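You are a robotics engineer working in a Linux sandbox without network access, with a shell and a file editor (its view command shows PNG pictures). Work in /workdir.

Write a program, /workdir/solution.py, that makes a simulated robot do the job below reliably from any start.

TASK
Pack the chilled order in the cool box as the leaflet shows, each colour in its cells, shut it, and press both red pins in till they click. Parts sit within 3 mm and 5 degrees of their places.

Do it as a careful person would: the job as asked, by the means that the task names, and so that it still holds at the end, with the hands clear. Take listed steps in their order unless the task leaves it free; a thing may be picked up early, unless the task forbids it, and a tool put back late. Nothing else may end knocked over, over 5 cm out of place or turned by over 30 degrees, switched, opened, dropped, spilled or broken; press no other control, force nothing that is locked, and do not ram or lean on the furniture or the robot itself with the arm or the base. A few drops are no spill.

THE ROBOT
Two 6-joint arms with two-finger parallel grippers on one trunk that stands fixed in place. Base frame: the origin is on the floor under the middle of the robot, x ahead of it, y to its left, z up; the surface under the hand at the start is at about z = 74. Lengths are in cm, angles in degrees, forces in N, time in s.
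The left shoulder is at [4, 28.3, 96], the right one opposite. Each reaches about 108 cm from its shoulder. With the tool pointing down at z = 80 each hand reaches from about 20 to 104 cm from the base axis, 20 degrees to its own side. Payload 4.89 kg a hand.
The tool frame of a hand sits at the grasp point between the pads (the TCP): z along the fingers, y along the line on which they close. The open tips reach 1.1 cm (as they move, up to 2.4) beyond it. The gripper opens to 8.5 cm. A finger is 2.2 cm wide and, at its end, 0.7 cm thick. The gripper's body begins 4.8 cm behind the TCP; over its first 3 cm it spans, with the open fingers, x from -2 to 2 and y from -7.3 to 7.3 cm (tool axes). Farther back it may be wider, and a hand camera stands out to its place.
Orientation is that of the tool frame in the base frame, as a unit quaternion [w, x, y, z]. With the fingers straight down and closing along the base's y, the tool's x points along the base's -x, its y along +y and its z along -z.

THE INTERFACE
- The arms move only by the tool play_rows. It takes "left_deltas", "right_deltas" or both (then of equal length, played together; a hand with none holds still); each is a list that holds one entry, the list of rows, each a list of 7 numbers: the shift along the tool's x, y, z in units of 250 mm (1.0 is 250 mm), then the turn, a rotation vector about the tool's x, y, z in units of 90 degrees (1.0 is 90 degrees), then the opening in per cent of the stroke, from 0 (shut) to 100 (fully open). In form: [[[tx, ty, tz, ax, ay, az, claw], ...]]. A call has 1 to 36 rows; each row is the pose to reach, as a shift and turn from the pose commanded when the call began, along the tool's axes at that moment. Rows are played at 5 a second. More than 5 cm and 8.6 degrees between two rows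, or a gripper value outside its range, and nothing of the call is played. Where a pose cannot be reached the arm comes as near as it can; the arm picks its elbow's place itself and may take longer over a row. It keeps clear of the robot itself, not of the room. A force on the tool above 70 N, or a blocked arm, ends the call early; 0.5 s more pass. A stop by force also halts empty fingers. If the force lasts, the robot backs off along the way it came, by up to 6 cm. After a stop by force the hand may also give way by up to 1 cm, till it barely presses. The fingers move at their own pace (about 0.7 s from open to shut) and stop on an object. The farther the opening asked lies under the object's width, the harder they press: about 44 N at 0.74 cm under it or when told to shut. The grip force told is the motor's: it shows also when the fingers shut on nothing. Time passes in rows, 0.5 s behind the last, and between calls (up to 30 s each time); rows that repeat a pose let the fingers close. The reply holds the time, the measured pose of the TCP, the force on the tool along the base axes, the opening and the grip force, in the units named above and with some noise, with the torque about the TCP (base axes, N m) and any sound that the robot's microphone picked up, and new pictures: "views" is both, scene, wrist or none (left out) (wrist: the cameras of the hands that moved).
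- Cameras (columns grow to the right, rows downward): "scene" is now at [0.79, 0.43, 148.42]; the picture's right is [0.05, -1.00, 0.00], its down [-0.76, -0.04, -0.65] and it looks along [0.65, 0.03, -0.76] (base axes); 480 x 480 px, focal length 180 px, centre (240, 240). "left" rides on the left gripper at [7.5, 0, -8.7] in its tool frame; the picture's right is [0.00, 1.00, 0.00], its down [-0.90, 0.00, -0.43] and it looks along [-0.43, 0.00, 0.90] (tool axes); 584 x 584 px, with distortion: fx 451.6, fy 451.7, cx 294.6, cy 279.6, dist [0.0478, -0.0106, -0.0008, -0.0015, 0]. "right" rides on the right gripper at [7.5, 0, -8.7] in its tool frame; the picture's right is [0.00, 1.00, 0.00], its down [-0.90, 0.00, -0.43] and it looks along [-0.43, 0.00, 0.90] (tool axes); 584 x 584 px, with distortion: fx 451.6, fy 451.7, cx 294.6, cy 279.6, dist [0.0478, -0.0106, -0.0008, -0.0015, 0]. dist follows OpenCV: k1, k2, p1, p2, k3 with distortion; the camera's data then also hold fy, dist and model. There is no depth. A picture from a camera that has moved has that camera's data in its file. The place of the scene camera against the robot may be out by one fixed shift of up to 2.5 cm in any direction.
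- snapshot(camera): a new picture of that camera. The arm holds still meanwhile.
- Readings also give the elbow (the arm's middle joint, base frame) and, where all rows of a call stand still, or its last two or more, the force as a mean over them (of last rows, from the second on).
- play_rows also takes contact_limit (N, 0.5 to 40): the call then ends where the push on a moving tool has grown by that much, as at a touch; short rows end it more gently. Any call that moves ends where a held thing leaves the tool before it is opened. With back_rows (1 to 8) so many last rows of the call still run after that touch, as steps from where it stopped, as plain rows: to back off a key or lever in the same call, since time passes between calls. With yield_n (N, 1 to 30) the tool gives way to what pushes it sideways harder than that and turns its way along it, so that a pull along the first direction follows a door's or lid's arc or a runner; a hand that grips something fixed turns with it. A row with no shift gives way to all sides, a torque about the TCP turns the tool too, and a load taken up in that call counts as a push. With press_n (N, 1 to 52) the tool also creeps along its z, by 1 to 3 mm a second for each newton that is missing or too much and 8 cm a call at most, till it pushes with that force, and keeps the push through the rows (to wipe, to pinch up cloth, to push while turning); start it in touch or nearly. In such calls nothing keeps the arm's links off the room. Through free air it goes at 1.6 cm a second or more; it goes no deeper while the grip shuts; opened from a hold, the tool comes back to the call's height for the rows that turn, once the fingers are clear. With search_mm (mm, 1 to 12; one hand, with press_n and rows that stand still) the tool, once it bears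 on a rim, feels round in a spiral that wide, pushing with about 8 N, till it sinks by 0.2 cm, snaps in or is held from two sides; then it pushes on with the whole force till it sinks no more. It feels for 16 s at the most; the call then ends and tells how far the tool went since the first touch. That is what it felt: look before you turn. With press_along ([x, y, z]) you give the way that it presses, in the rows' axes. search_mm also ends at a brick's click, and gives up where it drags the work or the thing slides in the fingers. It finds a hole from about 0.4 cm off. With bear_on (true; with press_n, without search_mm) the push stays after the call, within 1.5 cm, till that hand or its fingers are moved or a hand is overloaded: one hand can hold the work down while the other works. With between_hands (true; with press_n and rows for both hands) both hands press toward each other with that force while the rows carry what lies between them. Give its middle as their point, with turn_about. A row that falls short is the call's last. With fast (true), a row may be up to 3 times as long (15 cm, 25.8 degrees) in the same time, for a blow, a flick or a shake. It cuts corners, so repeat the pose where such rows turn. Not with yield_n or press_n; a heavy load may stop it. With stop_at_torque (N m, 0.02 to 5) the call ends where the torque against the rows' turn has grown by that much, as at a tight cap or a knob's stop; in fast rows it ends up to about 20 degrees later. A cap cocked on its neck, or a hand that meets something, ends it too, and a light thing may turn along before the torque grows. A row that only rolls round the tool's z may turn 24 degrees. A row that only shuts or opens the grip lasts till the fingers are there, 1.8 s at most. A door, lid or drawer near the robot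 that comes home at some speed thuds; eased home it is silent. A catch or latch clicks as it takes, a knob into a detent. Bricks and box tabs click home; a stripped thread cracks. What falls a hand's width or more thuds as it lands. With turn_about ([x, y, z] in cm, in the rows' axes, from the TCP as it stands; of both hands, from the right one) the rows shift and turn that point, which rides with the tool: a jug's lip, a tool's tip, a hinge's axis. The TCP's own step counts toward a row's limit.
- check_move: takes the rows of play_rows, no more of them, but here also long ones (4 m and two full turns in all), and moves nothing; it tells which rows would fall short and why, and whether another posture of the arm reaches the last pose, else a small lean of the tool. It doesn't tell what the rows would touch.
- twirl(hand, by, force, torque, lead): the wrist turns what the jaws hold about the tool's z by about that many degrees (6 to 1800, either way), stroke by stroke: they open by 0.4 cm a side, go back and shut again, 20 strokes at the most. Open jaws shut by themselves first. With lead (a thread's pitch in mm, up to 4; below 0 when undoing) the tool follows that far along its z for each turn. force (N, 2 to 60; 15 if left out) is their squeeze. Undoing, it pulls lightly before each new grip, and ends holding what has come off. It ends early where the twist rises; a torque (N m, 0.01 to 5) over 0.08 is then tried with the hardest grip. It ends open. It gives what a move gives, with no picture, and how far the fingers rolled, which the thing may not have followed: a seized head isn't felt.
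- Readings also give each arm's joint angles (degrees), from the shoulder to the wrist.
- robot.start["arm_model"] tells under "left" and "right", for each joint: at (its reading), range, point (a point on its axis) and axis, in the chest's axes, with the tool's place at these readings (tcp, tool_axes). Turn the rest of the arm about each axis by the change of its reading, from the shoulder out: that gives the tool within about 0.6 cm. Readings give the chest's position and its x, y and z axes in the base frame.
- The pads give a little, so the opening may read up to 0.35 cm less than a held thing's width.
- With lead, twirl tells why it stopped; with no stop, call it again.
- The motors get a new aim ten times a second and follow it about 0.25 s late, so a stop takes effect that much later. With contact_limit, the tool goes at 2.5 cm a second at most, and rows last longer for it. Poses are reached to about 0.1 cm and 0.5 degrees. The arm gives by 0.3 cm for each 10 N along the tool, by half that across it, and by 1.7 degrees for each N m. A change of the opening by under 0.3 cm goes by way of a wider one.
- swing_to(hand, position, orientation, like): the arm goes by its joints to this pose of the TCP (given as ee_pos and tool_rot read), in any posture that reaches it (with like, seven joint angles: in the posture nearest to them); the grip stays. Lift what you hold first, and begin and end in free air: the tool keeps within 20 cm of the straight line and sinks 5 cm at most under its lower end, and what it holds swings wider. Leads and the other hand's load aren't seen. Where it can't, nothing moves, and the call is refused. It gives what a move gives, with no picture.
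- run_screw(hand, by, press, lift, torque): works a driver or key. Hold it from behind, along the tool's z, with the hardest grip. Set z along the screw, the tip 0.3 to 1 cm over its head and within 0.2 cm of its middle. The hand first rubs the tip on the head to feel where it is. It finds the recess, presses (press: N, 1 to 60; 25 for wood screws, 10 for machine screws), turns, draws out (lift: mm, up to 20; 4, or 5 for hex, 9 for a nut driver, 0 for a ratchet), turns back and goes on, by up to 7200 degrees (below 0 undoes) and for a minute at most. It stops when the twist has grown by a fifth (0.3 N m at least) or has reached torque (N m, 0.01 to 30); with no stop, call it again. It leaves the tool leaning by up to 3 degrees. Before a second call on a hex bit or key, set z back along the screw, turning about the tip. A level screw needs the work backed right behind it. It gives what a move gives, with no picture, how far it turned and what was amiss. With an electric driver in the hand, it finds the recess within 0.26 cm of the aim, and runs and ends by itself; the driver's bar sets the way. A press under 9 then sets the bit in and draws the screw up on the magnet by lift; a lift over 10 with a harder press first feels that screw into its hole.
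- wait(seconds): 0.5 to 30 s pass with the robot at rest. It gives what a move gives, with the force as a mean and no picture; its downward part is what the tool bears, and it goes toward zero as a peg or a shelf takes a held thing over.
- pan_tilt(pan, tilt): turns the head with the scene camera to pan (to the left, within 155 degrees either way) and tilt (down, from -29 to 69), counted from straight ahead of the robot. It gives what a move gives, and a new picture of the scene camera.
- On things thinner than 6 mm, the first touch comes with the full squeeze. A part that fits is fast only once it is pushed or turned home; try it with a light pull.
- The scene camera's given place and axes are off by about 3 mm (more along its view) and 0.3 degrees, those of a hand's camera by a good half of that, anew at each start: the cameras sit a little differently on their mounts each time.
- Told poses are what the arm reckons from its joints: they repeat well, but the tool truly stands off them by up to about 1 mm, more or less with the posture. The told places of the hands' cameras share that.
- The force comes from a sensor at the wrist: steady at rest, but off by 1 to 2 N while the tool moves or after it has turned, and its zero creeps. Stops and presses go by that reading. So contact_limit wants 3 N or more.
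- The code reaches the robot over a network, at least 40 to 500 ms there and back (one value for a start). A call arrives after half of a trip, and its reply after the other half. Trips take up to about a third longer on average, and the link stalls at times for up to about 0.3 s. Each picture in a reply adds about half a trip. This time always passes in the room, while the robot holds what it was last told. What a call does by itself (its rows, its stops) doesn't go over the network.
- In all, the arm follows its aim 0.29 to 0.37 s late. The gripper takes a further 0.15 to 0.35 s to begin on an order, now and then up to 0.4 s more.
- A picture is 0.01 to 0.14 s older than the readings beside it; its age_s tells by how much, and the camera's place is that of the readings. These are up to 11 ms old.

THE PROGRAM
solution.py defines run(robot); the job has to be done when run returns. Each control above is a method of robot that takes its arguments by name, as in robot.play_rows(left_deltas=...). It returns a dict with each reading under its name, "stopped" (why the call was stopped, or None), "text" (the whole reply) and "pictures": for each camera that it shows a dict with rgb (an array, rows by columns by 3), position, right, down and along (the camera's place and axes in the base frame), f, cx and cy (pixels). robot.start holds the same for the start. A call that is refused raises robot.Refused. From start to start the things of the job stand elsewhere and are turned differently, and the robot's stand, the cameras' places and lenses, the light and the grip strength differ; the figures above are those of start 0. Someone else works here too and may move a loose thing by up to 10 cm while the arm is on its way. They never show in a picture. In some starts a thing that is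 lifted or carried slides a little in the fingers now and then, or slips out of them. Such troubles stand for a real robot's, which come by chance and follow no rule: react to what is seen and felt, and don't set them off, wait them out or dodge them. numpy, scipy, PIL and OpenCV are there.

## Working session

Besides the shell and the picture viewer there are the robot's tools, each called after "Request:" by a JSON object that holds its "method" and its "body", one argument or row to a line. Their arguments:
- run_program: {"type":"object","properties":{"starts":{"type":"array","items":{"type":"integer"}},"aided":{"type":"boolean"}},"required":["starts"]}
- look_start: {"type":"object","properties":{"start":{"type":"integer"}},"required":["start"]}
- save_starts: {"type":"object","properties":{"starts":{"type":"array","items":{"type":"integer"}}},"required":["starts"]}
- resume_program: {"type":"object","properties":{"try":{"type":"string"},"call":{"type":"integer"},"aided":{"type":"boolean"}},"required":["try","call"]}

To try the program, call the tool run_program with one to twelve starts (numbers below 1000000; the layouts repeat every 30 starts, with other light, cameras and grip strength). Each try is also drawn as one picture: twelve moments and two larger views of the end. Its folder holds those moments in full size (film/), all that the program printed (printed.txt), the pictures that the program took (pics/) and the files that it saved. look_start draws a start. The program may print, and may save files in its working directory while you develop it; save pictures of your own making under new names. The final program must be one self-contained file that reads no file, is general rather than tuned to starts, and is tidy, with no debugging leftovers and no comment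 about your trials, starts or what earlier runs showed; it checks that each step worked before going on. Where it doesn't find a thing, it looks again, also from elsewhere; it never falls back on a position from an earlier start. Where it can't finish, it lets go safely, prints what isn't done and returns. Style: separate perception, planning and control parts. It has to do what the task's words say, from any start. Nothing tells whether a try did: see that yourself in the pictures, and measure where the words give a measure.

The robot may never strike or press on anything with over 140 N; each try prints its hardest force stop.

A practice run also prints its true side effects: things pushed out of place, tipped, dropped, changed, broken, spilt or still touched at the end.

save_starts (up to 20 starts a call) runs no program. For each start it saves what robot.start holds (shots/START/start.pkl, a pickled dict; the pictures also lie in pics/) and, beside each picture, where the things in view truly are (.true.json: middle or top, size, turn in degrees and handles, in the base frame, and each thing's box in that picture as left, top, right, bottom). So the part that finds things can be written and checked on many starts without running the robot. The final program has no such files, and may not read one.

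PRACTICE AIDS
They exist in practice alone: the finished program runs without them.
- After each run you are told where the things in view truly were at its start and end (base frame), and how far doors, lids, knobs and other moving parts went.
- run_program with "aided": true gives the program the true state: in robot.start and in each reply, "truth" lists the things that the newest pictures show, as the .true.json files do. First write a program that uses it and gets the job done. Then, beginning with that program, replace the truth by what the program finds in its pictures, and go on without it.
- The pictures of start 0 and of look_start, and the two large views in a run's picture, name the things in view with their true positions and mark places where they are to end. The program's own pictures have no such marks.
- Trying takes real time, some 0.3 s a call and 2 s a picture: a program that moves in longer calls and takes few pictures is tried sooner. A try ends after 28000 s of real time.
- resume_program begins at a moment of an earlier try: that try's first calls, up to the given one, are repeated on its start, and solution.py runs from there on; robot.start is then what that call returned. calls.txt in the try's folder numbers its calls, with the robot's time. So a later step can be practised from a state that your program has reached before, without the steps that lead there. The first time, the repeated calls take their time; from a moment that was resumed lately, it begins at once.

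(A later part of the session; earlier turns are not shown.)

```bash
cd /workdir; cat src/20_models.py; cat dev/t_find.py
```

```text
# ======================================================================================
# Models: the parts, the station, the leaflet's plan and the robot
# ======================================================================================

TABLE_Z, BOARD_Z, FLOOR_Z, LID_Z = 74.0, 75.2, 76.8, 82.8
WALL_Z, RIM_Z, LIP_Z = 81.75, 82.7, 83.5       # of the box's rounded edges, as they look
TABLE_X, TABLE_Y = (-48.7, 30.0), (-61.5, 57.8)
BOARD_X, BOARD_Y = (-23.1, 10.5), (-43.8, 39.65)
CELL_PITCH, LIP_Y, HOLE_Y, LID_EAR = 4.2, 9.82, 13.8, 1.35
PIN_TRAVEL = 1.0            # from where a pin rests in its hole to where it is pressed home
STRIP_RACKS = {"brown strip": [(-14.0, 8.5), (-19.0, 8.5)], "yellow strip": [(-14.0, -8.0), (-19.0, -8.0)]}
PIN_HOLDERS, HOLDER_Z = [(-7.5, -17.5), (7.5, -17.5)], 78.2


@dataclass(frozen=True, eq=False)
class Grip:
    """A place where the pads may close on a part. The hand may spin about its frame's z and lean against it."""
    frame: np.ndarray
    width: float
    depth: float                # from that place to the fingertips
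    spins: tuple = ()           # none listed means any
    skew: float = 0.0           # how much wider the part is for pads that meet it at a slant

    @property
    def span(self):
        return self.width + self.skew


@dataclass(frozen=True, eq=False)
class Kind:
    """A kind of part. Its frame has the origin under its foot and z along its upright axis."""
    name: str
    tone: str
    shape: Shape
    grips: tuple
    rests: tuple                # the ways it can rest on a level surface, as rotations
    is_round: bool
    lean_limit: float = 35.0    # of the hand against its axis while it is put in
    entry: float = LIP_Z - FLOOR_Z      # how deep it sits in its place

    @property
    def tumbles(self):
        """Whether it may fall over."""
        return len(self.rests) > 1

    def resting(self, rest, x, y, yaw, surface):
        """Its pose with its middle over x, y, resting on a surface of that height."""
        pose = turn("z", yaw) @ rest
        middle = apply(pose, [self.shape.middle])[0]
        return moved(pose, (x - middle[0], y - middle[1], surface - apply(pose, self.shape.corners)[:, 2].min()))


UPRIGHT, ON_SIDE, ON_EDGE = np.eye(4), turn("y", 90), turn("x", 90)


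def grips(width, *places, spins=()):
    """Grips on a part's upright axis, each given by its height and depth."""
    return tuple(Grip(shift(z=height), width, depth, spins) for height, depth in places)


def juice_bottle(name, tone):
    shape = Shape(lathe([(1.52, 0.0), (1.78, 0.3), (1.78, 1.15)], tone),
                  lathe([(1.79, 1.15), (1.79, 4.25)], "white"),
                  lathe([(1.78, 4.25), (1.78, 5.45), (1.35, 6.35), (0.85, 7.2)], tone),
                  lathe([(1.2, 7.2), (1.2, 8.7), (1.1, 8.8)], tone))
    holds = grips(2.4, (8.0, 0.85)) + grips(3.56, (4.6, 1.0), (1.8, 1.0))
    return Kind(name, tone, shape, holds, (UPRIGHT, ON_SIDE), True)


def grid_strip(name, tone, length, slots):
    """A strip along x, with two slots between the given heights. Lying flat, it is held by its edges at one end."""
    half, cut = length / 2, CELL_PITCH / 2
    web = (0.0, slots[0]) if slots[0] > 0 else (slots[1], 5.0)
    teeth = [(-half, -cut - 0.18), both(cut - 0.18), (cut + 0.18, half)]
    shape = Shape(block(both(half), both(0.15), web, tone), *[block(xs, both(0.15), slots, tone) for xs in teeth])
    by_edges = tuple(Grip(shift(x, 0.0, 2.5) @ ON_SIDE, 5.0, depth, (90, 270))
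                     for depth in (0.6, 0.07) for x in both(half - 0.5))
    return Kind(name, tone, shape, grips(0.3, (4.1, 0.9), spins=(0, 180)) + by_edges, (UPRIGHT, ON_EDGE), False, 20.0)


def hole(x, y, z):
    return lathe([(0.45, z - 0.02), (0.45, z)], "hole", x, y, sides=16)


def ears(zs):
    """The two ears of the box or the lid, with their holes."""
    return [piece for side in (-1, 1) for piece in (block(both(2.0), (side * 11.6, side * 15.3), zs, "white"),
                                                    hole(0.0, side * HOLE_Y, zs[1]))]


CARROT = juice_bottle("carrot juice", "orange")
KALE = juice_bottle("kale juice", "green")
BEET = juice_bottle("beet juice", "purple")
LOGGER = Kind("temperature logger", "dark",
              Shape(lathe([(1.42, 0.0), (1.73, 0.3), (1.73, 5.8), (1.19, 6.6)], "dark"),
                    lathe([(1.19, 6.6), (1.19, 8.4), (1.0, 8.6)], "dark")),
              grips(2.4, (7.8, 0.85)) + grips(3.46, (4.6, 1.0), (1.8, 1.0)), (UPRIGHT, ON_SIDE), True)
ICE = Kind("ice block", "ice",
           Shape(block(both(1.05), both(2.8), (0.0, 8.4), "ice", rounding=0.42),
                 lathe([(0.68, 8.4), (0.68, 9.05)], "white", sides=16)),
           grips(2.1, (7.55, 0.7), (6.6, 1.2), spins=(90, 270)) + grips(5.6, (6.6, 0.7), (6.6, 0.3), spins=(0, 180))
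           + grips(2.1, (2.0, 1.2), spins=(90, 270)) + grips(5.6, (2.0, 0.6), spins=(0, 180)),
           (UPRIGHT, ON_SIDE, ON_EDGE), False, 25.0)
BROWN = grid_strip("brown strip", "brown", 13.25, (2.5, 5.0))
YELLOW = grid_strip("yellow strip", "yellow", 12.15, (0.0, 2.5))
STRIPS = (BROWN, YELLOW)
LID = Kind("lid", "white",
           Shape(block(both(8.33), both(11.62), (0.0, 5.03), "white"),
                 block(both(1.17), both(4.97), (5.03, 7.0), "white"), *ears((0.0, LID_EAR))),
           grips(2.4, (6.3, 0.9), spins=(90, 270)), (UPRIGHT,), False, 20.0, 3.2)
PIN = Kind("pin", "red",
           Shape(lathe([(0.23, 0.0), (0.4, 0.45), (0.4, 2.6)], "red", sides=16),
                 lathe([(1.0, 2.6), (1.0, 3.9), (0.9, 4.0)], "red")),
           grips(2.0, (3.2, 0.8), (3.3, 0.55), (3.5, 0.3), (4.0, 0.75), (2.75, 0.3)), (UPRIGHT, ON_SIDE), True, 55.0, 2.6)


def cell(row, column):
    return shift(row * CELL_PITCH, column * CELL_PITCH, FLOOR_Z)


# The leaflet's steps in their order: a kind of part and its places in the station frame.
LEAFLET = [
    (BROWN, [cell(side / 2, 0) @ turn("z", 90) for side in (1, -1)]),
    (YELLOW, [cell(0, side / 2) for side in (1, -1)]),
    (ICE, [shift(x, y, FLOOR_Z) @ turn("z", 90) for y in (8.3, -8.3) for x in (3.23, -3.23)]),
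    (LOGGER, [cell(0, 0)]),
    (KALE, [cell(1, 0), cell(-1, 0)]),
    (BEET, [cell(0, 1), cell(0, -1)]),
    (CARROT, [cell(row, column) for row in (1, -1) for column in (1, -1)]),
    (LID, [shift(0, 0, LID_Z)]),
    (PIN, [shift(0, side * HOLE_Y, LID_Z + LID_EAR - PIN.entry + PIN_TRAVEL) for side in (-1, 1)]),
]

# The racks and holders in which the parts stand that cannot safely stand by themselves.
SOCKETS = {kind: [shift(x, y, BOARD_Z) @ turn("z", 90) for x, y in STRIP_RACKS[kind.name]] for kind in STRIPS}
SOCKETS[PIN] = [shift(x, y, HOLDER_Z - PIN.entry) for x, y in PIN_HOLDERS]


def cool_box():
    pieces = [block(both(8.33), both(11.62), (BOARD_Z, FLOOR_Z), "white"), *ears((RIM_Z - 1.4, RIM_Z))]
    for s in (-1, 1):
        pieces += [block((s * 6.17, s * 8.33), both(11.62), (BOARD_Z, RIM_Z), "white"),
                   block(both(8.33), (s * 9.45, s * 11.62), (BOARD_Z, RIM_Z), "white"),
                   block((s * 6.17, s * 6.93), both(10.2), (RIM_Z, LIP_Z), "white"),
                   block(both(6.93), (s * 9.45, s * 10.2), (RIM_Z, LIP_Z), "white"),
                   block(both(6.17), (s * 6.67, s * 7.15), (FLOOR_Z, WALL_Z), "white"),
                   block(both(0.3), (s * 7.15, s * 9.45), (FLOOR_Z, WALL_Z), "white")]
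        pieces += [block(xs, (s * 6.15, s * 6.67), (FLOOR_Z, WALL_Z), "white")
                   for xs in ((-6.17, -2.28), both(1.92), (2.28, 6.17))]
    return Shape(*pieces)


def fittings():
    """The wooden things on the board: strip racks, ice racks, pin holders and the box's corner blocks."""
    shapes = [Shape(*[block((x + s * 0.2, x + s * 0.8), (y - 4.4, y + 4.4), (BOARD_Z, 76.3), "wood") for s in (-1, 1)])
              for places in STRIP_RACKS.values() for x, y in places]
    shapes.append(Shape(*[block((-19.42, -15.58), (y - 0.24, y + 0.24), (BOARD_Z, 76.3), "wood")
                          for first in (-19.14, -25.35, -31.56, -37.77) for y in (first, first - 2.67)]))
    shapes += [Shape(block((x - 1.6, x + 1.6), (y - 1.6, y + 1.6), (BOARD_Z, HOLDER_Z), "wood"), hole(x, y, HOLDER_Z))
               for x, y in PIN_HOLDERS]
    shapes += [Shape(block((a * 8.4, a * 9.4), (b * 9.0, b * 12.7), (BOARD_Z, 77.2), "wood"),
                     block((a * 5.7, a * 9.4), (b * 11.7, b * 12.7), (BOARD_Z, 77.2), "wood"))
               for a, b in product((-1, 1), repeat=2)]
    return shapes


BOX = cool_box()
TABLE = Shape(block((TABLE_X[0], TABLE_X[1] + 10), (TABLE_Y[0], 150.0), (60.0, TABLE_Z), "wood"))
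BOARD = Shape(block(BOARD_X, BOARD_Y, (TABLE_Z, BOARD_Z), "mat"))
LEAFLET_STAND = Shape(Piece([(x, y, z) for y in (-22.8, 19.2) for x, z in ((11.2, 74.0), (25.8, 100.6), (30.0, 74.0))],
                            "white"))
ROOM = [Shape(block((-160.0, -33.0), (-110.0, -63.8), (0.0, 200.0))),       # storage rack
        Shape(block((32.0, 60.0), (-110.0, 150.0), (0.0, 200.0))),          # back wall
        Shape(block((-160.0, 60.0), (-130.0, -100.0), (0.0, 200.0))),       # side wall
        Shape(block((-10.0, 60.0), (-70.0, 150.0), (144.0, 200.0)))]        # wall shelf
FITTINGS = fittings()
ON_TABLE = [BOX, LEAFLET_STAND, *FITTINGS]
LID_HOLES = [Shape(hole(0.0, side * HOLE_Y, LID_Z + LID_EAR)) for side in (-1, 1)]
CLUTTER = Shape(block(TABLE_X, TABLE_Y, (TABLE_Z, 85.0)))                   # where loose things may be

SIDES = {"left": 1, "right": -1}
UPPER_ARM, FOREARM, ARM_OFFSET, WRIST_LINK, HAND_LINK = 42.5, 39.2, 13.4, 10.0, 24.2
JOINT_LOW = np.array([-100.0, -60.0, 14.0, -50.0, 22.0, -168.0])
JOINT_HIGH = np.array([100.0, 100.0, 152.0, 260.0, 158.0, 168.0])
STROKE = 8.5
POINTING_DOWN = turn("y", 180)
CAMERA_MOUNT = shift(7.5, 0.0, -8.7) @ turn("y", -25.4) @ turn("z", 90)
TRUNK = Body(Shape(block((-20.0, 22.0), both(55.0), (0.0, 82.0)), block(both(8.0), both(7.0), (0.0, 160.0))), np.eye(4))


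def shoulder(side):
    return np.array([6.0, 42.0 * SIDES[side], 96.0])


def arm_frames(side, joints):
    """The frames at the shoulder, elbow, first wrist joint and tool, for joint angles (... x 6)."""
    s, q = SIDES[side], np.moveaxis(np.asarray(joints, float), -1, 0)
    upper = shift(*shoulder(side)) @ turn("z", -s * q[0]) @ turn("y", q[1])
    elbow = upper @ shift(z=UPPER_ARM) @ turn("y", q[2])
    wrist = elbow @ shift(0, -s * ARM_OFFSET, FOREARM) @ turn("y", -q[3])
    tool = (wrist @ shift(WRIST_LINK) @ turn("x", s * q[4]) @ turn("y", q[5]) @ turn("x", s * 90) @ turn("z", 180)
            @ shift(z=HAND_LINK))
    return upper, elbow, wrist, tool


def arm_joints(side, tool):
    """The joint angles, elbow up, for tool poses (... x 4 x 4); NaN where the arm cannot take the pose."""
    s, along = SIDES[side], tool[..., :3, 2]
    centre = tool[..., :3, 3] - HAND_LINK * along - shoulder(side)
    with np.errstate(invalid="ignore"):
        pan = (np.arctan2(centre[..., 1], centre[..., 0])
               + s * np.arcsin(ARM_OFFSET / np.hypot(centre[..., 0], centre[..., 1])))
        ahead = np.stack([np.cos(pan), np.sin(pan), 0 * pan], axis=-1)
        across = np.cross(UP, ahead)
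        link = unit(np.cross(along, across))
        wrist = centre - WRIST_LINK * link
        out, high = np.sum(wrist * ahead, axis=-1), wrist[..., 2]
        bend = np.arccos((out ** 2 + high ** 2 - UPPER_ARM ** 2 - FOREARM ** 2) / (2 * UPPER_ARM * FOREARM))
        lift = np.arctan2(out, high) - np.arctan2(FOREARM * np.sin(bend), UPPER_ARM + FOREARM * np.cos(bend))
        pitch = lift + bend + np.arctan2(link[..., 2], np.sum(link * ahead, axis=-1))
        sway = np.arccos(-s * np.sum(along * across, axis=-1))
        roll = -s * np.arctan2(np.sum(link * tool[..., :3, 1], axis=-1), -np.sum(link * tool[..., :3, 0], axis=-1))
        joints = np.degrees(np.stack([-s * pan, lift, bend, pitch, sway, roll], axis=-1))
        possible = np.all((joints >= JOINT_LOW) & (joints <= JOINT_HIGH), axis=-1)
    return np.where(possible[..., None], joints, np.nan)


def fingertip(opening):
    """How far the fingertips reach beyond the TCP."""
    return float(np.interp(opening, [0.0, 1.2, 2.4, 4.0, 5.6, 7.0, 8.5], [2.39, 2.42, 2.38, 2.23, 1.96, 1.6, 1.07]))


@lru_cache(maxsize=None)
def hand_balls(opening):
    """Balls (x, y, z, radius) in the tool frame that fill the gripper, with its camera."""
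    half, tip = opening / 2, fingertip(opening)
    knuckle, heel = np.array([half + 0.9, tip - 4.4]), np.array([half + 2.5, tip - 4.9])
    crank = np.array([5.4 + opening * 0.13, -6.4 - opening * 0.3])
    finger = [(x, half + y, tip, 0.0) for x in (-1.1, 0.0, 1.1) for y in (0.0, 0.7)]
    finger += [(x, half + 0.35, tip - z, 0.35) for x in (-0.78, 0.0, 0.78) for z in (0.35, 1.0, 1.7, 2.4, 3.2)]
    finger += [(x, half + 0.95, tip - z, 0.35) for x in (-0.35, 0.35) for z in (1.05, 1.8, 2.6, 3.3)]
    finger += [(x, *(knuckle + k * ((1.3, -6.8) - knuckle)), 0.85) for x in (-1.2, 0.0, 1.2) for k in (0, 0.3, 0.6)]
    finger += [(x, *(heel + k * (crank - heel)), 0.95) for x in (-0.6, 0.6) for k in (0, 0.25, 0.5, 0.75, 1)]
    body = [(0.0, y, -6.9, 2.2) for y in (-2.2, 0.0, 2.2)] + [(0.0, 0.0, -z, 4.4) for z in (12, 15, 18)]
    body += [(-4.3, y, -z, 1.9) for y in (-0.8, 0.8) for z in (8.4, 10.3)]
    camera = [(5.3, 0.0, -11.0, 1.5)] + [(8.1, y, -9.2, 2.3) for y in (-1.0, 1.0)]
    return np.array(finger + [(x, -y, z, r) for x, y, z, r in finger] + body + camera)


def link_balls(side, joints):
    """Centres (... x n x 3) and radii of balls that fill the arm's links with a margin; the wrist comes first."""
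    s = SIDES[side]
    upper, elbow, wrist, tool = arm_frames(side, joints)
    groups = [(tool, [(0, 0, -z) for z in (21, 24, 27)], 5.0),
              (wrist, [(x, 0, 0) for x in (-2, 2, 6)] + [(0, s * y, 0) for y in (4, 8, 12, 15)], 5.0),
              (elbow, [(0, -s * 0.7, z) for z in np.linspace(8, FOREARM, 11)], 5.0),
              (upper, [(0, -s * y, UPPER_ARM) for y in (0, 7, 14)], 7.0),
              (upper, [(0, -s * 13.8, z) for z in np.linspace(0, 36, 7)], 6.5)]
    return (np.concatenate([apply(frame, centres) for frame, centres, _ in groups], axis=-2),
            np.concatenate([np.full(len(centres), radius) for _, centres, radius in groups]))


class Part(Body):
    """A part of the order, where it was last seen."""

    def __init__(self, kind, pose):
        super().__init__(kind.shape, pose)
        self.kind = kind
        self.place = None       # the number of the leaflet's place that it has been packed into

    @property
    def packed(self):
        return self.place is not None

    @property
    def tilt(self):
        return angle_between(self.pose[:3, 2], UP)

    @property
    def is_fallen(self):
        return self.tilt > 5.0

    @property
    def is_askew(self):
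        """Whether it neither stands nor lies level."""
        if self.kind.is_round:
            return 2.0 < self.tilt % 90.0 < 88.0
        return angle_between(np.abs(self.pose[2, :3]), np.eye(3)).min() > 2.0


class Scene:
    """What is known of the workplace: where the station is, and the parts found so far."""

    def __init__(self, station, parts=()):
        self.station = station
        self.parts = list(parts)

    def without(self, parts):
        return Scene(self.station, [part for part in self.parts if part not in parts])

    def bodies(self, shapes):
        return [Body(shape, self.station) for shape in shapes]

    def obstacles(self, without=None):
        return [TRUNK, *self.bodies([TABLE, BOARD, *ON_TABLE, *ROOM]), *(p for p in self.parts if p is not without)]

    def screens(self, without=None):
        return [body for body in self.bodies(ON_TABLE) + self.parts if body is not without]

    def landmark(self, kind, pose):
        """The box, hole or rack into which a part goes to take this pose; None if it goes onto the table."""
        if self.at_box(pose) and kind is not PIN:
            return Body(BOX, self.station)
        sockets = self.bodies(FITTINGS + LID_HOLES) if kind in SOCKETS else []
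        return next((body for body in sockets if np.linalg.norm(body.middle - pose[:3, 3]) < 2.0), None)

    def next_kind(self):
        """The kind of part that the leaflet asks for next; None when all are packed."""
        return next((kind for kind, _ in LEAFLET if self.open_places(kind)), None)

    def missing(self, kind):
        return len(dict(LEAFLET)[kind]) - sum(part.kind is kind for part in self.parts)

    def loose(self, kind):
        return [part for part in self.parts if part.kind is kind and not part.packed]

    def open_places(self, kind):
        """The leaflet's places for the kind that are still empty, by their numbers."""
        filled = [part.place for part in self.parts if part.kind is kind]
        return {number: self.station @ pose for number, pose in enumerate(dict(LEAFLET)[kind]) if number not in filled}

    def local(self, points):
        return apply(inverse(self.station), points)

    def spread(self, xs, ys, z, count=25):
        """Points all over a level rectangle of the station."""
        return apply(self.station, list(product(np.linspace(*xs, count), np.linspace(*ys, count), [z])))

    def at_box(self, pose):
        """Whether a part at this pose is in or on the box."""
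        x, y, z = self.local([pose[:3, 3]])[0]
        return abs(x) < BOX.high[0] and abs(y) < (BOX.high[1] if z > 80.0 else 11.6) and z > FLOOR_Z - 0.3

    def on_table(self, point):
        x, y, _ = self.local([point])[0]
        return TABLE_X[0] < x < TABLE_X[1] and TABLE_Y[0] < y < TABLE_Y[1]

    def off_board(self, points):
        """How far the points lie outside the board, seen from above; below zero over it."""
        x, y, _ = self.local(points).T
        return np.max([BOARD_X[0] - x, x - BOARD_X[1], BOARD_Y[0] - y, y - BOARD_Y[1]], axis=0)

    def surface(self, point):
        """The height of the board or the table under a point."""
        return BOARD_Z if self.off_board([point])[0] < 0 else TABLE_Z

    def top(self, point):
        """The point straight under or over the given one that lies on top of all that is known there."""
        tops = [high[2] for low, high in (body.bounds for body in self.screens())
                if np.all((low < point)[:2] & (point < high)[:2])]
        return np.r_[point[:2], max(tops, default=BOARD_Z)]

    def may_bear(self, points, surface):
        """Whether things roughly over these points could rest on a surface of that height."""
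        return self.off_board(points) * (1 if surface == BOARD_Z else -1) < 1.5


from viz import *; from data import *; import time
for n in [int(a) for a in sys.argv[1:]]:
    st,V,tr,sc=calibrated(n); t0=time.time()
    S.update_parts(sc,V); parts=sc.parts
    for k,_ in S.LEAFLET:
        if sc.missing(k): print(n,'MISSING',k.name)
    errs=[]
    for t in tr:
        k=kind_of(t); c=[p for p in parts if p.kind is k]
        if not c: continue
        p=min(c,key=lambda p:np.linalg.norm(p.middle-t['centre'])); e=p.middle-t['centre']; errs.append(e)
        if np.linalg.norm(e)>.3 or abs(p.tilt-t['tilt'])>3: print(n,'OFF',t['name'],t['centre'],t['tilt'],e,round(p.tilt))
    print(n,'t%.0f'%(time.time()-t0),'mean',np.mean(errs,0),'sd',np.std(errs,0),'pins',[(round(p.tilt),round(p.middle[2],2)) for p in parts if p.kind is S.PIN and p.tilt>20])
    pickle.dump((sc.station,[(p.kind.name,p.pose) for p in parts]),open(f'/workdir/dev/layout{n}.pkl','wb'))
```

```bash
cd /workdir; sed -n 274,332p src/30_perception.py; cat dev/data.py; cat dev/env.sh
```

```text
    Returns a score, the area that shows in its main tone and the area where what is behind it shows instead;
    each chart counts up to 1."""
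    places, normals, tones = kind.shape.patches
    expected = np.array([TONES.index(tone) for tone in tones])
    points, normals = apply(poses, places - 0.1 * normals), normals @ np.swapaxes(poses[:, :3, :3], 1, 2)
    totals = np.zeros((3, len(poses)))
    for chart in charts:
        facing = np.maximum(np.einsum("hpk,hk->hp", normals, unit(chart.view.eye - points[:, 0])), 0.0)
        value = WORTH[expected, chart.read(points)]
        totals += np.sum(facing * [value, (value == 1.0) & (tones == kind.tone), value == -1.0], axis=-1)
    return totals / (len(places) / 4)


@dataclass(frozen=True)
class Sighting:
    """A supposed pose of a part, with the share of its edges that show and a score, which is 0 if it is not there."""
    pose: np.ndarray = None
    confirmed: float = 0.0
    score: float = 0.0


class Search:
    """Looks for parts in a set of views. What the known bodies account for is left out of them."""

    def __init__(self, scene, views, known):
        self.scene, self.known = scene, []
        self.charts = [Chart(scene, view) for view in views]
        self.chance = np.random.default_rng(0)
        self.account_for(known)

    def account_for(self, bodies):
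        self.known += bodies
        for chart in self.charts:
            chart.account_for(bodies)

    def showing(self, point):
        """The charts that show a point from near enough to tell tones apart."""
        return [chart for chart in self.charts if np.linalg.norm(point - chart.view.eye) < SIGHT_RANGE
                and np.all(np.abs(chart.view.project(point) / chart.view.size - 0.5) < 0.55)]

    def evidence(self, part):
        return agreement(self.showing(part.middle), part.kind, part.pose[None])[:, 0]

    def intrusion(self, kind, poses):
        """The share of a part's surface, but for its underside, that would lie inside other things at each pose."""
        places, normals, _ = kind.shape.patches
        points = apply(poses, (places - 0.1 * normals)[normals[:, 2] > -0.9][:50]).reshape(-1, 3)
        low, high = points.min(axis=0), points.max(axis=0)
        inside = np.zeros(len(points), bool)
        for body in self.known + self.scene.bodies([TABLE, BOARD]):
            if np.all((body.middle + body.shape.radius > low) & (body.middle - body.shape.radius < high)):
                inside |= body.distance(points, far=0.0) < -0.15
        return inside.reshape(len(poses), -1).mean(axis=1)

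    def judge(self, kind, rivals, slack):
        """Refines supposed poses by the edges and returns the best sighting among them."""
        sightings = [Sighting()]
        for part in (Part(kind, pose) for pose in rivals):
import sys,glob,pickle,json; sys.path.insert(0,'/workdir/dev')
import numpy as np
def survey(n):
    st,out=pickle.load(open(glob.glob(f'/workdir/runs/00[67]_start{n}/survey.pkl')[0],'rb'))
    tr=json.load(open(f'/workdir/shots/{n}/pics/000_scene.true.json'))['things']
    t=[x for x in tr if 'brown' in x['name']][0]['centre']
    return st,out,tr,np.array([t[0]+14,t[1]-8.5,0])
import sol as S
KIND={'carrot':S.CARROT,'kale':S.KALE,'beet':S.BEET,'temper':S.LOGGER,'ice':S.ICE,'brown':S.BROWN,'yellow':S.YELLOW,'cool box lid':S.LID}
def kind_of(t): return next(k for n,k in KIND.items() if t['name'].startswith(n))
def calibrated(n):
    st,out,tr,c=survey(n); V=[]; poses=[]
    for side in S.SIDES:
        cam=S.Camera(); W=[(o['tag'],S.View(o['pic'],cam,o['tool'],o['width'])) for o in out if o['side']==side]
        pose,q=S.calibrate([v for t,v in W if t=='box'],S.shift(*c)); assert q>.8,(n,q)
        poses.append(pose)
        for t,v in W: v.tag=t; v.side=side; V.append(v)
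    return st,V,tr,S.Scene(poses[0]@S.twist(S.step_of(S.inverse(poses[0])@poses[1])/2))
def balance(V,sc):
    for side in S.SIDES:
        W=[v for v in V if v.side==side and v.tag=='box']; P=S.apply(sc.station,[(x,y,S.RIM_Z) for x in(-7.6,7.6) for y in np.linspace(-10,10,20)])
        W[0].camera.cast=np.median(np.vstack([S.chroma(v.lookup(v.image,v.project(P)))[v.lookup(v.clear,v.project(P))>0] for v in W]),0)
def layout(n):
    station,L=pickle.load(open(f'/workdir/dev/layout{n}.pkl','rb')); sc=S.Scene(station); K={k.name:k for k,_ in S.LEAFLET}
    sc.parts=[S.Part(K[k],p) for k,p in L]; return sc
export OMP_NUM_THREADS=1 OPENBLAS_NUM_THREADS=1
```

```bash
cd /workdir; diff tmp/src_016/30_perception.py src/30_perception.py | head -330
```

```text
12a13,14
> SURE = 0.85                 # the share of confirmed edges that leaves no doubt about a pose
> NUDGES = np.vstack([np.eye(6), -np.eye(6)])
18,19c20,21
< def tone_numbers(*tones):
<     return [TONES.index(other) for tone in tones for other in LOOKS_LIKE.get(tone, (tone,))]
---
> def is_tone(labels, *tones):
>     return np.isin(TONES, [other for tone in tones for other in LOOKS_LIKE.get(tone, (tone,))])[labels]
22,23c24,35
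< def is_tone(labels, *tones):
<     return np.isin(np.arange(len(TONES)), tone_numbers(*tones))[labels]
---
> def worth_table():
>     """How each label (column) speaks for or against a surface of each tone (row) being there.
> 
>     The second half of the columns is for pixels that a known body accounts for."""
>     alike = np.array([is_tone(np.arange(len(TONES)), tone) for tone in TONES])
>     plain, known = np.where(alike, 1.0, -0.15), np.where(alike, 0.0, -1.0)
>     plain[:, TONES.index("ground")] = -1.0
>     plain[:, TONES.index("unseen")] = known[:, TONES.index("dark")] = 0.0
>     return np.hstack([plain, known])
> 
> 
> WORTH = worth_table()
216,217c228,229
< def agreement(views, labels, shape, poses, tone):
<     """How the shape, at each of the poses, agrees with the views' labels.
---
> class Chart:
>     """A view's labels, with those marked that known bodies account for, and how near those bodies are."""
219,227c231,278
<     Returns a score, the area that shows in the main tone and the area where bare ground shows instead;
<     each view counts up to 1."""
<     places, normals, tones = shape.patches
<     worth = np.full((len(TONES), len(TONES)), -0.15)
<     worth[:, TONES.index("ground")] = -1.0
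<     worth[:, TONES.index("unseen")] = 0.0
<     for own in np.unique(tones):
<         worth[TONES.index(own), tone_numbers(own)] = 1.0
<     expected = np.array([TONES.index(own) for own in tones])
---
>     def __init__(self, scene, view):
>         self.view, self.plain = view, view.labels.copy()
>         table, board = (view.outline(scene.spread(xs, ys, z)) for xs, ys, z in (
>             (TABLE_X, TABLE_Y, TABLE_Z), (BOARD_X, BOARD_Y, BOARD_Z)))
>         mat, wood = (self.plain == TONES.index(tone) for tone in ("mat", "wood"))
>         self.plain[(board | ~table) & mat | ~board & wood] = TONES.index("ground")
>         self.labels = self.plain
>         self.nearness = np.zeros(self.plain.shape)      # one over the depth
>         self.expected = np.full_like(self.plain, TONES.index("ground"))
> 
>     def draw(self, piece, pose):
>         view = self.view
>         pixels = cv2.findNonZero(view.outline(apply(pose, piece.corners)).view(np.uint8))
>         planes = piece.planes @ inverse(pose) @ view.pose
>         front = planes[planes[:, 3] > 0]
>         if pixels is not None and len(front):
>             pixels = pixels.reshape(-1, 2)
>             rays = (pixels - view.centre) / view.focal
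>             nearness = np.min((front[:, :2] @ rays.T + front[:, 2:3]) / -front[:, 3:], axis=0)
>             nearer = nearness > self.nearness[pixels[:, 1], pixels[:, 0]]
>             columns, rows = pixels[nearer].T
>             self.nearness[rows, columns], self.expected[rows, columns] = nearness[nearer], TONES.index(piece.tone)
> 
>     def account_for(self, bodies):
>         for body in bodies:
>             for piece in body.shape.pieces:
>                 self.draw(piece, body.pose)
>         known = np.zeros(self.plain.shape, bool)
>         for number in set(np.unique(self.expected)) - {TONES.index("ground")}:
>             cover = cv2.dilate(np.uint8(self.expected == number), np.ones((5, 5))) > 0
>             known |= cover & is_tone(self.view.labels, TONES[number], "dark")
>         self.labels = np.where(known, self.view.labels + len(TONES), self.plain)
> 
>     def read(self, points):
>         """The labels at which points (... x 3) are seen; those behind a known body are unseen."""
>         view = self.view
>         pixels, depths = view.project(points), (points - view.eye) @ view.pose[:3, 2]
>         hidden = (depths - 0.3) * view.lookup(self.nearness, pixels) > 1.0
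>         return np.where(hidden, TONES.index("unseen"), view.lookup(self.labels, pixels))
> 
> 
> def agreement(charts, kind, poses):
>     """How a part of the kind, at each of the poses, agrees with the charts.
> 
>     Returns a score, the area that shows in its main tone and the area where what is behind it shows instead;
>     each chart counts up to 1."""
>     places, normals, tones = kind.shape.patches
>     expected = np.array([TONES.index(tone) for tone in tones])
230,234c281,285
<     for view, plane in zip(views, labels):
<         facing = np.maximum(np.einsum("hpk,hk->hp", normals, unit(view.eye - points[:, 0])), 0.0)
<         value = worth[expected, view.lookup(plane, view.project(points))]
<         totals += np.sum(facing * [value, (value == 1.0) & (tones == tone), value == -1.0], axis=-1) / (len(places) / 4)
<     return totals
---
>     for chart in charts:
>         facing = np.maximum(np.einsum("hpk,hk->hp", normals, unit(chart.view.eye - points[:, 0])), 0.0)
>         value = WORTH[expected, chart.read(points)]
>         totals += np.sum(facing * [value, (value == 1.0) & (tones == kind.tone), value == -1.0], axis=-1)
>     return totals / (len(places) / 4)
249,250c300,301
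<         self.scene, self.views, self.known = scene, views, []
<         self.labels = [view.labels.copy() for view in views]
---
>         self.scene, self.known = scene, []
>         self.charts = [Chart(scene, view) for view in views]
252,266c303,308
<         for body in known:
<             self.account_for(body)
<         for view, labels in zip(views, self.labels):
<             table, board = (view.outline(scene.spread(xs, ys, z)) for xs, ys, z in (
<                 (TABLE_X, TABLE_Y, TABLE_Z), (BOARD_X, BOARD_Y, BOARD_Z)))
<             ground = (board | ~table) & (labels == TONES.index("mat")) | ~board & (labels == TONES.index("wood"))
<             labels[ground] = TONES.index("ground")
< 
<     def account_for(self, body):
<         self.known.append(body)
<         for tone in {piece.tone for piece in body.shape.pieces}:
<             clouds = [apply(body.pose, piece.corners) for piece in body.shape.pieces if piece.tone == tone]
<             for view, labels in zip(self.views, self.labels):
<                 cover = view.outline(*clouds, margin=2)
<                 labels[cover] = np.where(is_tone(labels[cover], tone, "dark"), TONES.index("unseen"), labels[cover])
---
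>         self.account_for(known)
> 
>     def account_for(self, bodies):
>         self.known += bodies
>         for chart in self.charts:
>             chart.account_for(bodies)
269,273c311,313
<         """The views that show a point from near enough to tell tones apart, with their labels."""
<         pairs = [(view, labels) for view, labels in zip(self.views, self.labels)
<                  if np.all(np.abs(view.project(point) / view.size - 0.5) < 0.55)
<                  and np.linalg.norm(point - view.eye) < SIGHT_RANGE]
<         return [view for view, _ in pairs], [labels for _, labels in pairs]
---
>         """The charts that show a point from near enough to tell tones apart."""
>         return [chart for chart in self.charts if np.linalg.norm(point - chart.view.eye) < SIGHT_RANGE
>                 and np.all(np.abs(chart.view.project(point) / chart.view.size - 0.5) < 0.55)]
276c316,327
<         return agreement(*self.showing(part.middle), part.shape, part.pose[None], part.kind.tone)[:, 0]
---
>         return agreement(self.showing(part.middle), part.kind, part.pose[None])[:, 0]
> 
>     def intrusion(self, kind, poses):
>         """The share of a part's surface, but for its underside, that would lie inside other things at each pose."""
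>         places, normals, _ = kind.shape.patches
>         points = apply(poses, (places - 0.1 * normals)[normals[:, 2] > -0.9][:50]).reshape(-1, 3)
>         low, high = points.min(axis=0), points.max(axis=0)
>         inside = np.zeros(len(points), bool)
>         for body in self.known + self.scene.bodies([TABLE, BOARD]):
>             if np.all((body.middle + body.shape.radius > low) & (body.middle - body.shape.radius < high)):
>                 inside |= body.distance(points, far=0.0) < -0.15
>         return inside.reshape(len(poses), -1).mean(axis=1)
282,287c333,338
<             views, labels = self.showing(part.middle)
<             if views:
<                 pose, confirmed = fit_edges(views, part, slack, self.known)
<                 score, shown, bare = agreement(views, labels, kind.shape, pose[None], kind.tone)[:, 0]
<                 if self.scene.on_table(part.middle) and shown > 0.2 and bare < 0.7 * shown and confirmed > 0.45:
<                     sightings.append(Sighting(pose, confirmed, max(score, 0.01) * confirmed))
---
>             charts = self.showing(part.middle)
>             if charts and self.scene.on_table(part.middle):
>                 pose, confirmed = fit_edges([chart.view for chart in charts], part, slack, self.known)
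>                 score, shown, bare = agreement(charts, kind, pose[None])[:, 0]
>                 if shown > 0.2 and bare < 0.7 * shown and confirmed > 0.45 and self.intrusion(kind, pose[None])[0] < 0.1:
>                     sightings.append(Sighting(pose, confirmed, max(score, 0.01) * confirmed ** 2))
292c343
<         tried = [np.uint8(~view.outline(self.scene.spread(TABLE_X, TABLE_Y, 78.0))) for view in self.views]
---
>         tried = [np.uint8(~chart.view.outline(self.scene.spread(TABLE_X, TABLE_Y, 78.0))) for chart in self.charts]
294,296c345,347
<             best = 0.12 * np.median(kind.shape.high - kind.shape.low), None, None, 0
<             for number, (view, labels, done) in enumerate(zip(self.views, self.labels, tried)):
<                 mask = cv2.morphologyEx((labels == TONES.index(kind.tone)).astype(np.uint8), cv2.MORPH_CLOSE, np.ones((3, 3)))
---
>             best = 0.1 * min(kind.shape.high - kind.shape.low) + 0.15, None, None, 0
>             for number, (chart, done) in enumerate(zip(self.charts, tried)):
>                 mask = cv2.morphologyEx(np.uint8(WORTH[TONES.index(kind.tone)] == 1.0)[chart.labels], cv2.MORPH_CLOSE, np.ones((3, 3)))
298c349
<                 thickness = depth * (view.eye[2] - 78.0) / view.focal[0]
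---
>                 thickness = depth * (chart.view.eye[2] - 78.0) / chart.view.focal[0]
305c356
<             yield self.views[number], np.array(pixel, float)
---
>             yield self.charts[number].view, np.array(pixel, float)
324,325c375,377
<         odds = 8.0 ** sum(other.lookup(is_tone(labels, kind.tone), other.project(spots))
<                           for other, labels in zip(*self.showing(spots[20])))
---
>         odds = np.ones(len(spots))
>         for chart in self.showing(spots[20]):
>             odds *= 8.0 ** WORTH[TONES.index(kind.tone), chart.read(spots)]
327c379,380
<         poses = twist(np.pad(Rotation.random(count, self.chance).as_rotvec(), ((0, 0), (3, 0))))
---
>         turns = Rotation.random(count, self.chance).as_rotvec() * (1.0 if kind.tumbles else (0.3, 0.3, 1.0))
>         poses = twist(np.pad(turns, ((0, 0), (3, 0))))
332,333c385,386
<     def climb(self, kind, poses, views, labels, slack):
<         """The pose near the given ones that agrees best with the views, and its score."""
---
>     def climb(self, kind, poses, charts, slack):
>         """The pose near the given ones that agrees best with the charts, and its score."""
336c389
<             scores = agreement(views, labels, kind.shape, poses, kind.tone)[0]
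---
>             scores = agreement(charts, kind, poses)[0] - self.intrusion(kind, poses) * len(charts)
344,346c397,399
<         views, labels = self.showing(point)
<         groups = sorted(groups, key=lambda poses: -agreement(views, labels, kind.shape, poses, kind.tone)[0].max())
<         peaks = sorted((self.climb(kind, poses, views, labels, slack) for poses in groups[:6]), key=lambda peak: -peak[1])
---
>         charts = self.showing(point)
>         groups = sorted(groups, key=lambda poses: -agreement(charts, kind, poses)[0].max())
>         peaks = sorted((self.climb(kind, poses, charts, slack) for poses in groups[:6]), key=lambda peak: -peak[1])
348a402,415
>     def polish(self, kind, rivals):
>         """The best sighting near rival poses of a propped part, which are also tried turned over and slid along."""
>         flips = about(kind.shape.middle, np.array(HALF_TURNS if kind.tumbles else [UPRIGHT]))
>         best = self.judge(kind, [pose @ flip for pose in rivals for flip in flips], PROPPED_SLACK)
>         for _ in range(3):
>             if not 0.0 < best.confirmed < SURE:
>                 break
>             nudges = about(kind.shape.middle, twist(NUDGES * np.repeat([kind.shape.radius / 8, np.radians(8)], 3)))
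>             rival = self.judge(kind, best.pose @ np.vstack([flips, nudges]), PROPPED_SLACK)
>             if rival.score < 1.02 * best.score:
>                 break
>             best = rival
>         return best
> 
354c421
<         if resting.confirmed > 0.85 or len(self.showing(point)[0]) < 2:
---
>         if resting.confirmed > SURE or len(self.showing(point)) < 2:
357,359c424,425
<         flips = about(kind.shape.middle, np.array(HALF_TURNS))
<         propped = self.judge(kind, [pose @ flip for pose in rivals for flip in flips], PROPPED_SLACK)
<         return propped if propped.confirmed > max(0.65, resting.confirmed + 0.08) else resting
---
>         propped = self.polish(kind, rivals)
>         return propped if propped.confirmed > 0.6 and propped.score > 1.25 * resting.score else resting
362c428
<         """Yields what is seen at the hinted poses, if beyond doubt, and then at each blob of the kind's tone."""
---
>         """Yields what is seen at the hinted poses and at the blobs of the kind's tone; the doubtful ones come last."""
366a433
>         doubtful = []
368c435,442
<             yield self.identify(kind, view, pixel)
---
>             sighting = self.identify(kind, view, pixel)
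>             if sighting.confirmed > 0.75:
>                 yield sighting
>             elif sighting.score > 0:
>                 doubtful.append(sighting)
>         for sighting in sorted(doubtful, key=lambda sighting: -sighting.score):
>             if self.evidence(Part(kind, sighting.pose))[1] > 0.2:
>                 yield sighting
373,378c447,449
<         for sighting in self.sightings(kind, hints):
<             if sighting.score > 0:
<                 found.append(Part(kind, sighting.pose))
<                 self.account_for(found[-1])
<                 if len(found) == count:
<                     break
---
>         for sighting in islice(self.sightings(kind, hints), count):
>             found.append(Part(kind, sighting.pose))
>             self.account_for(found[-1:])
451c522
<             search.account_for(part)
---
>             search.account_for([part])
```

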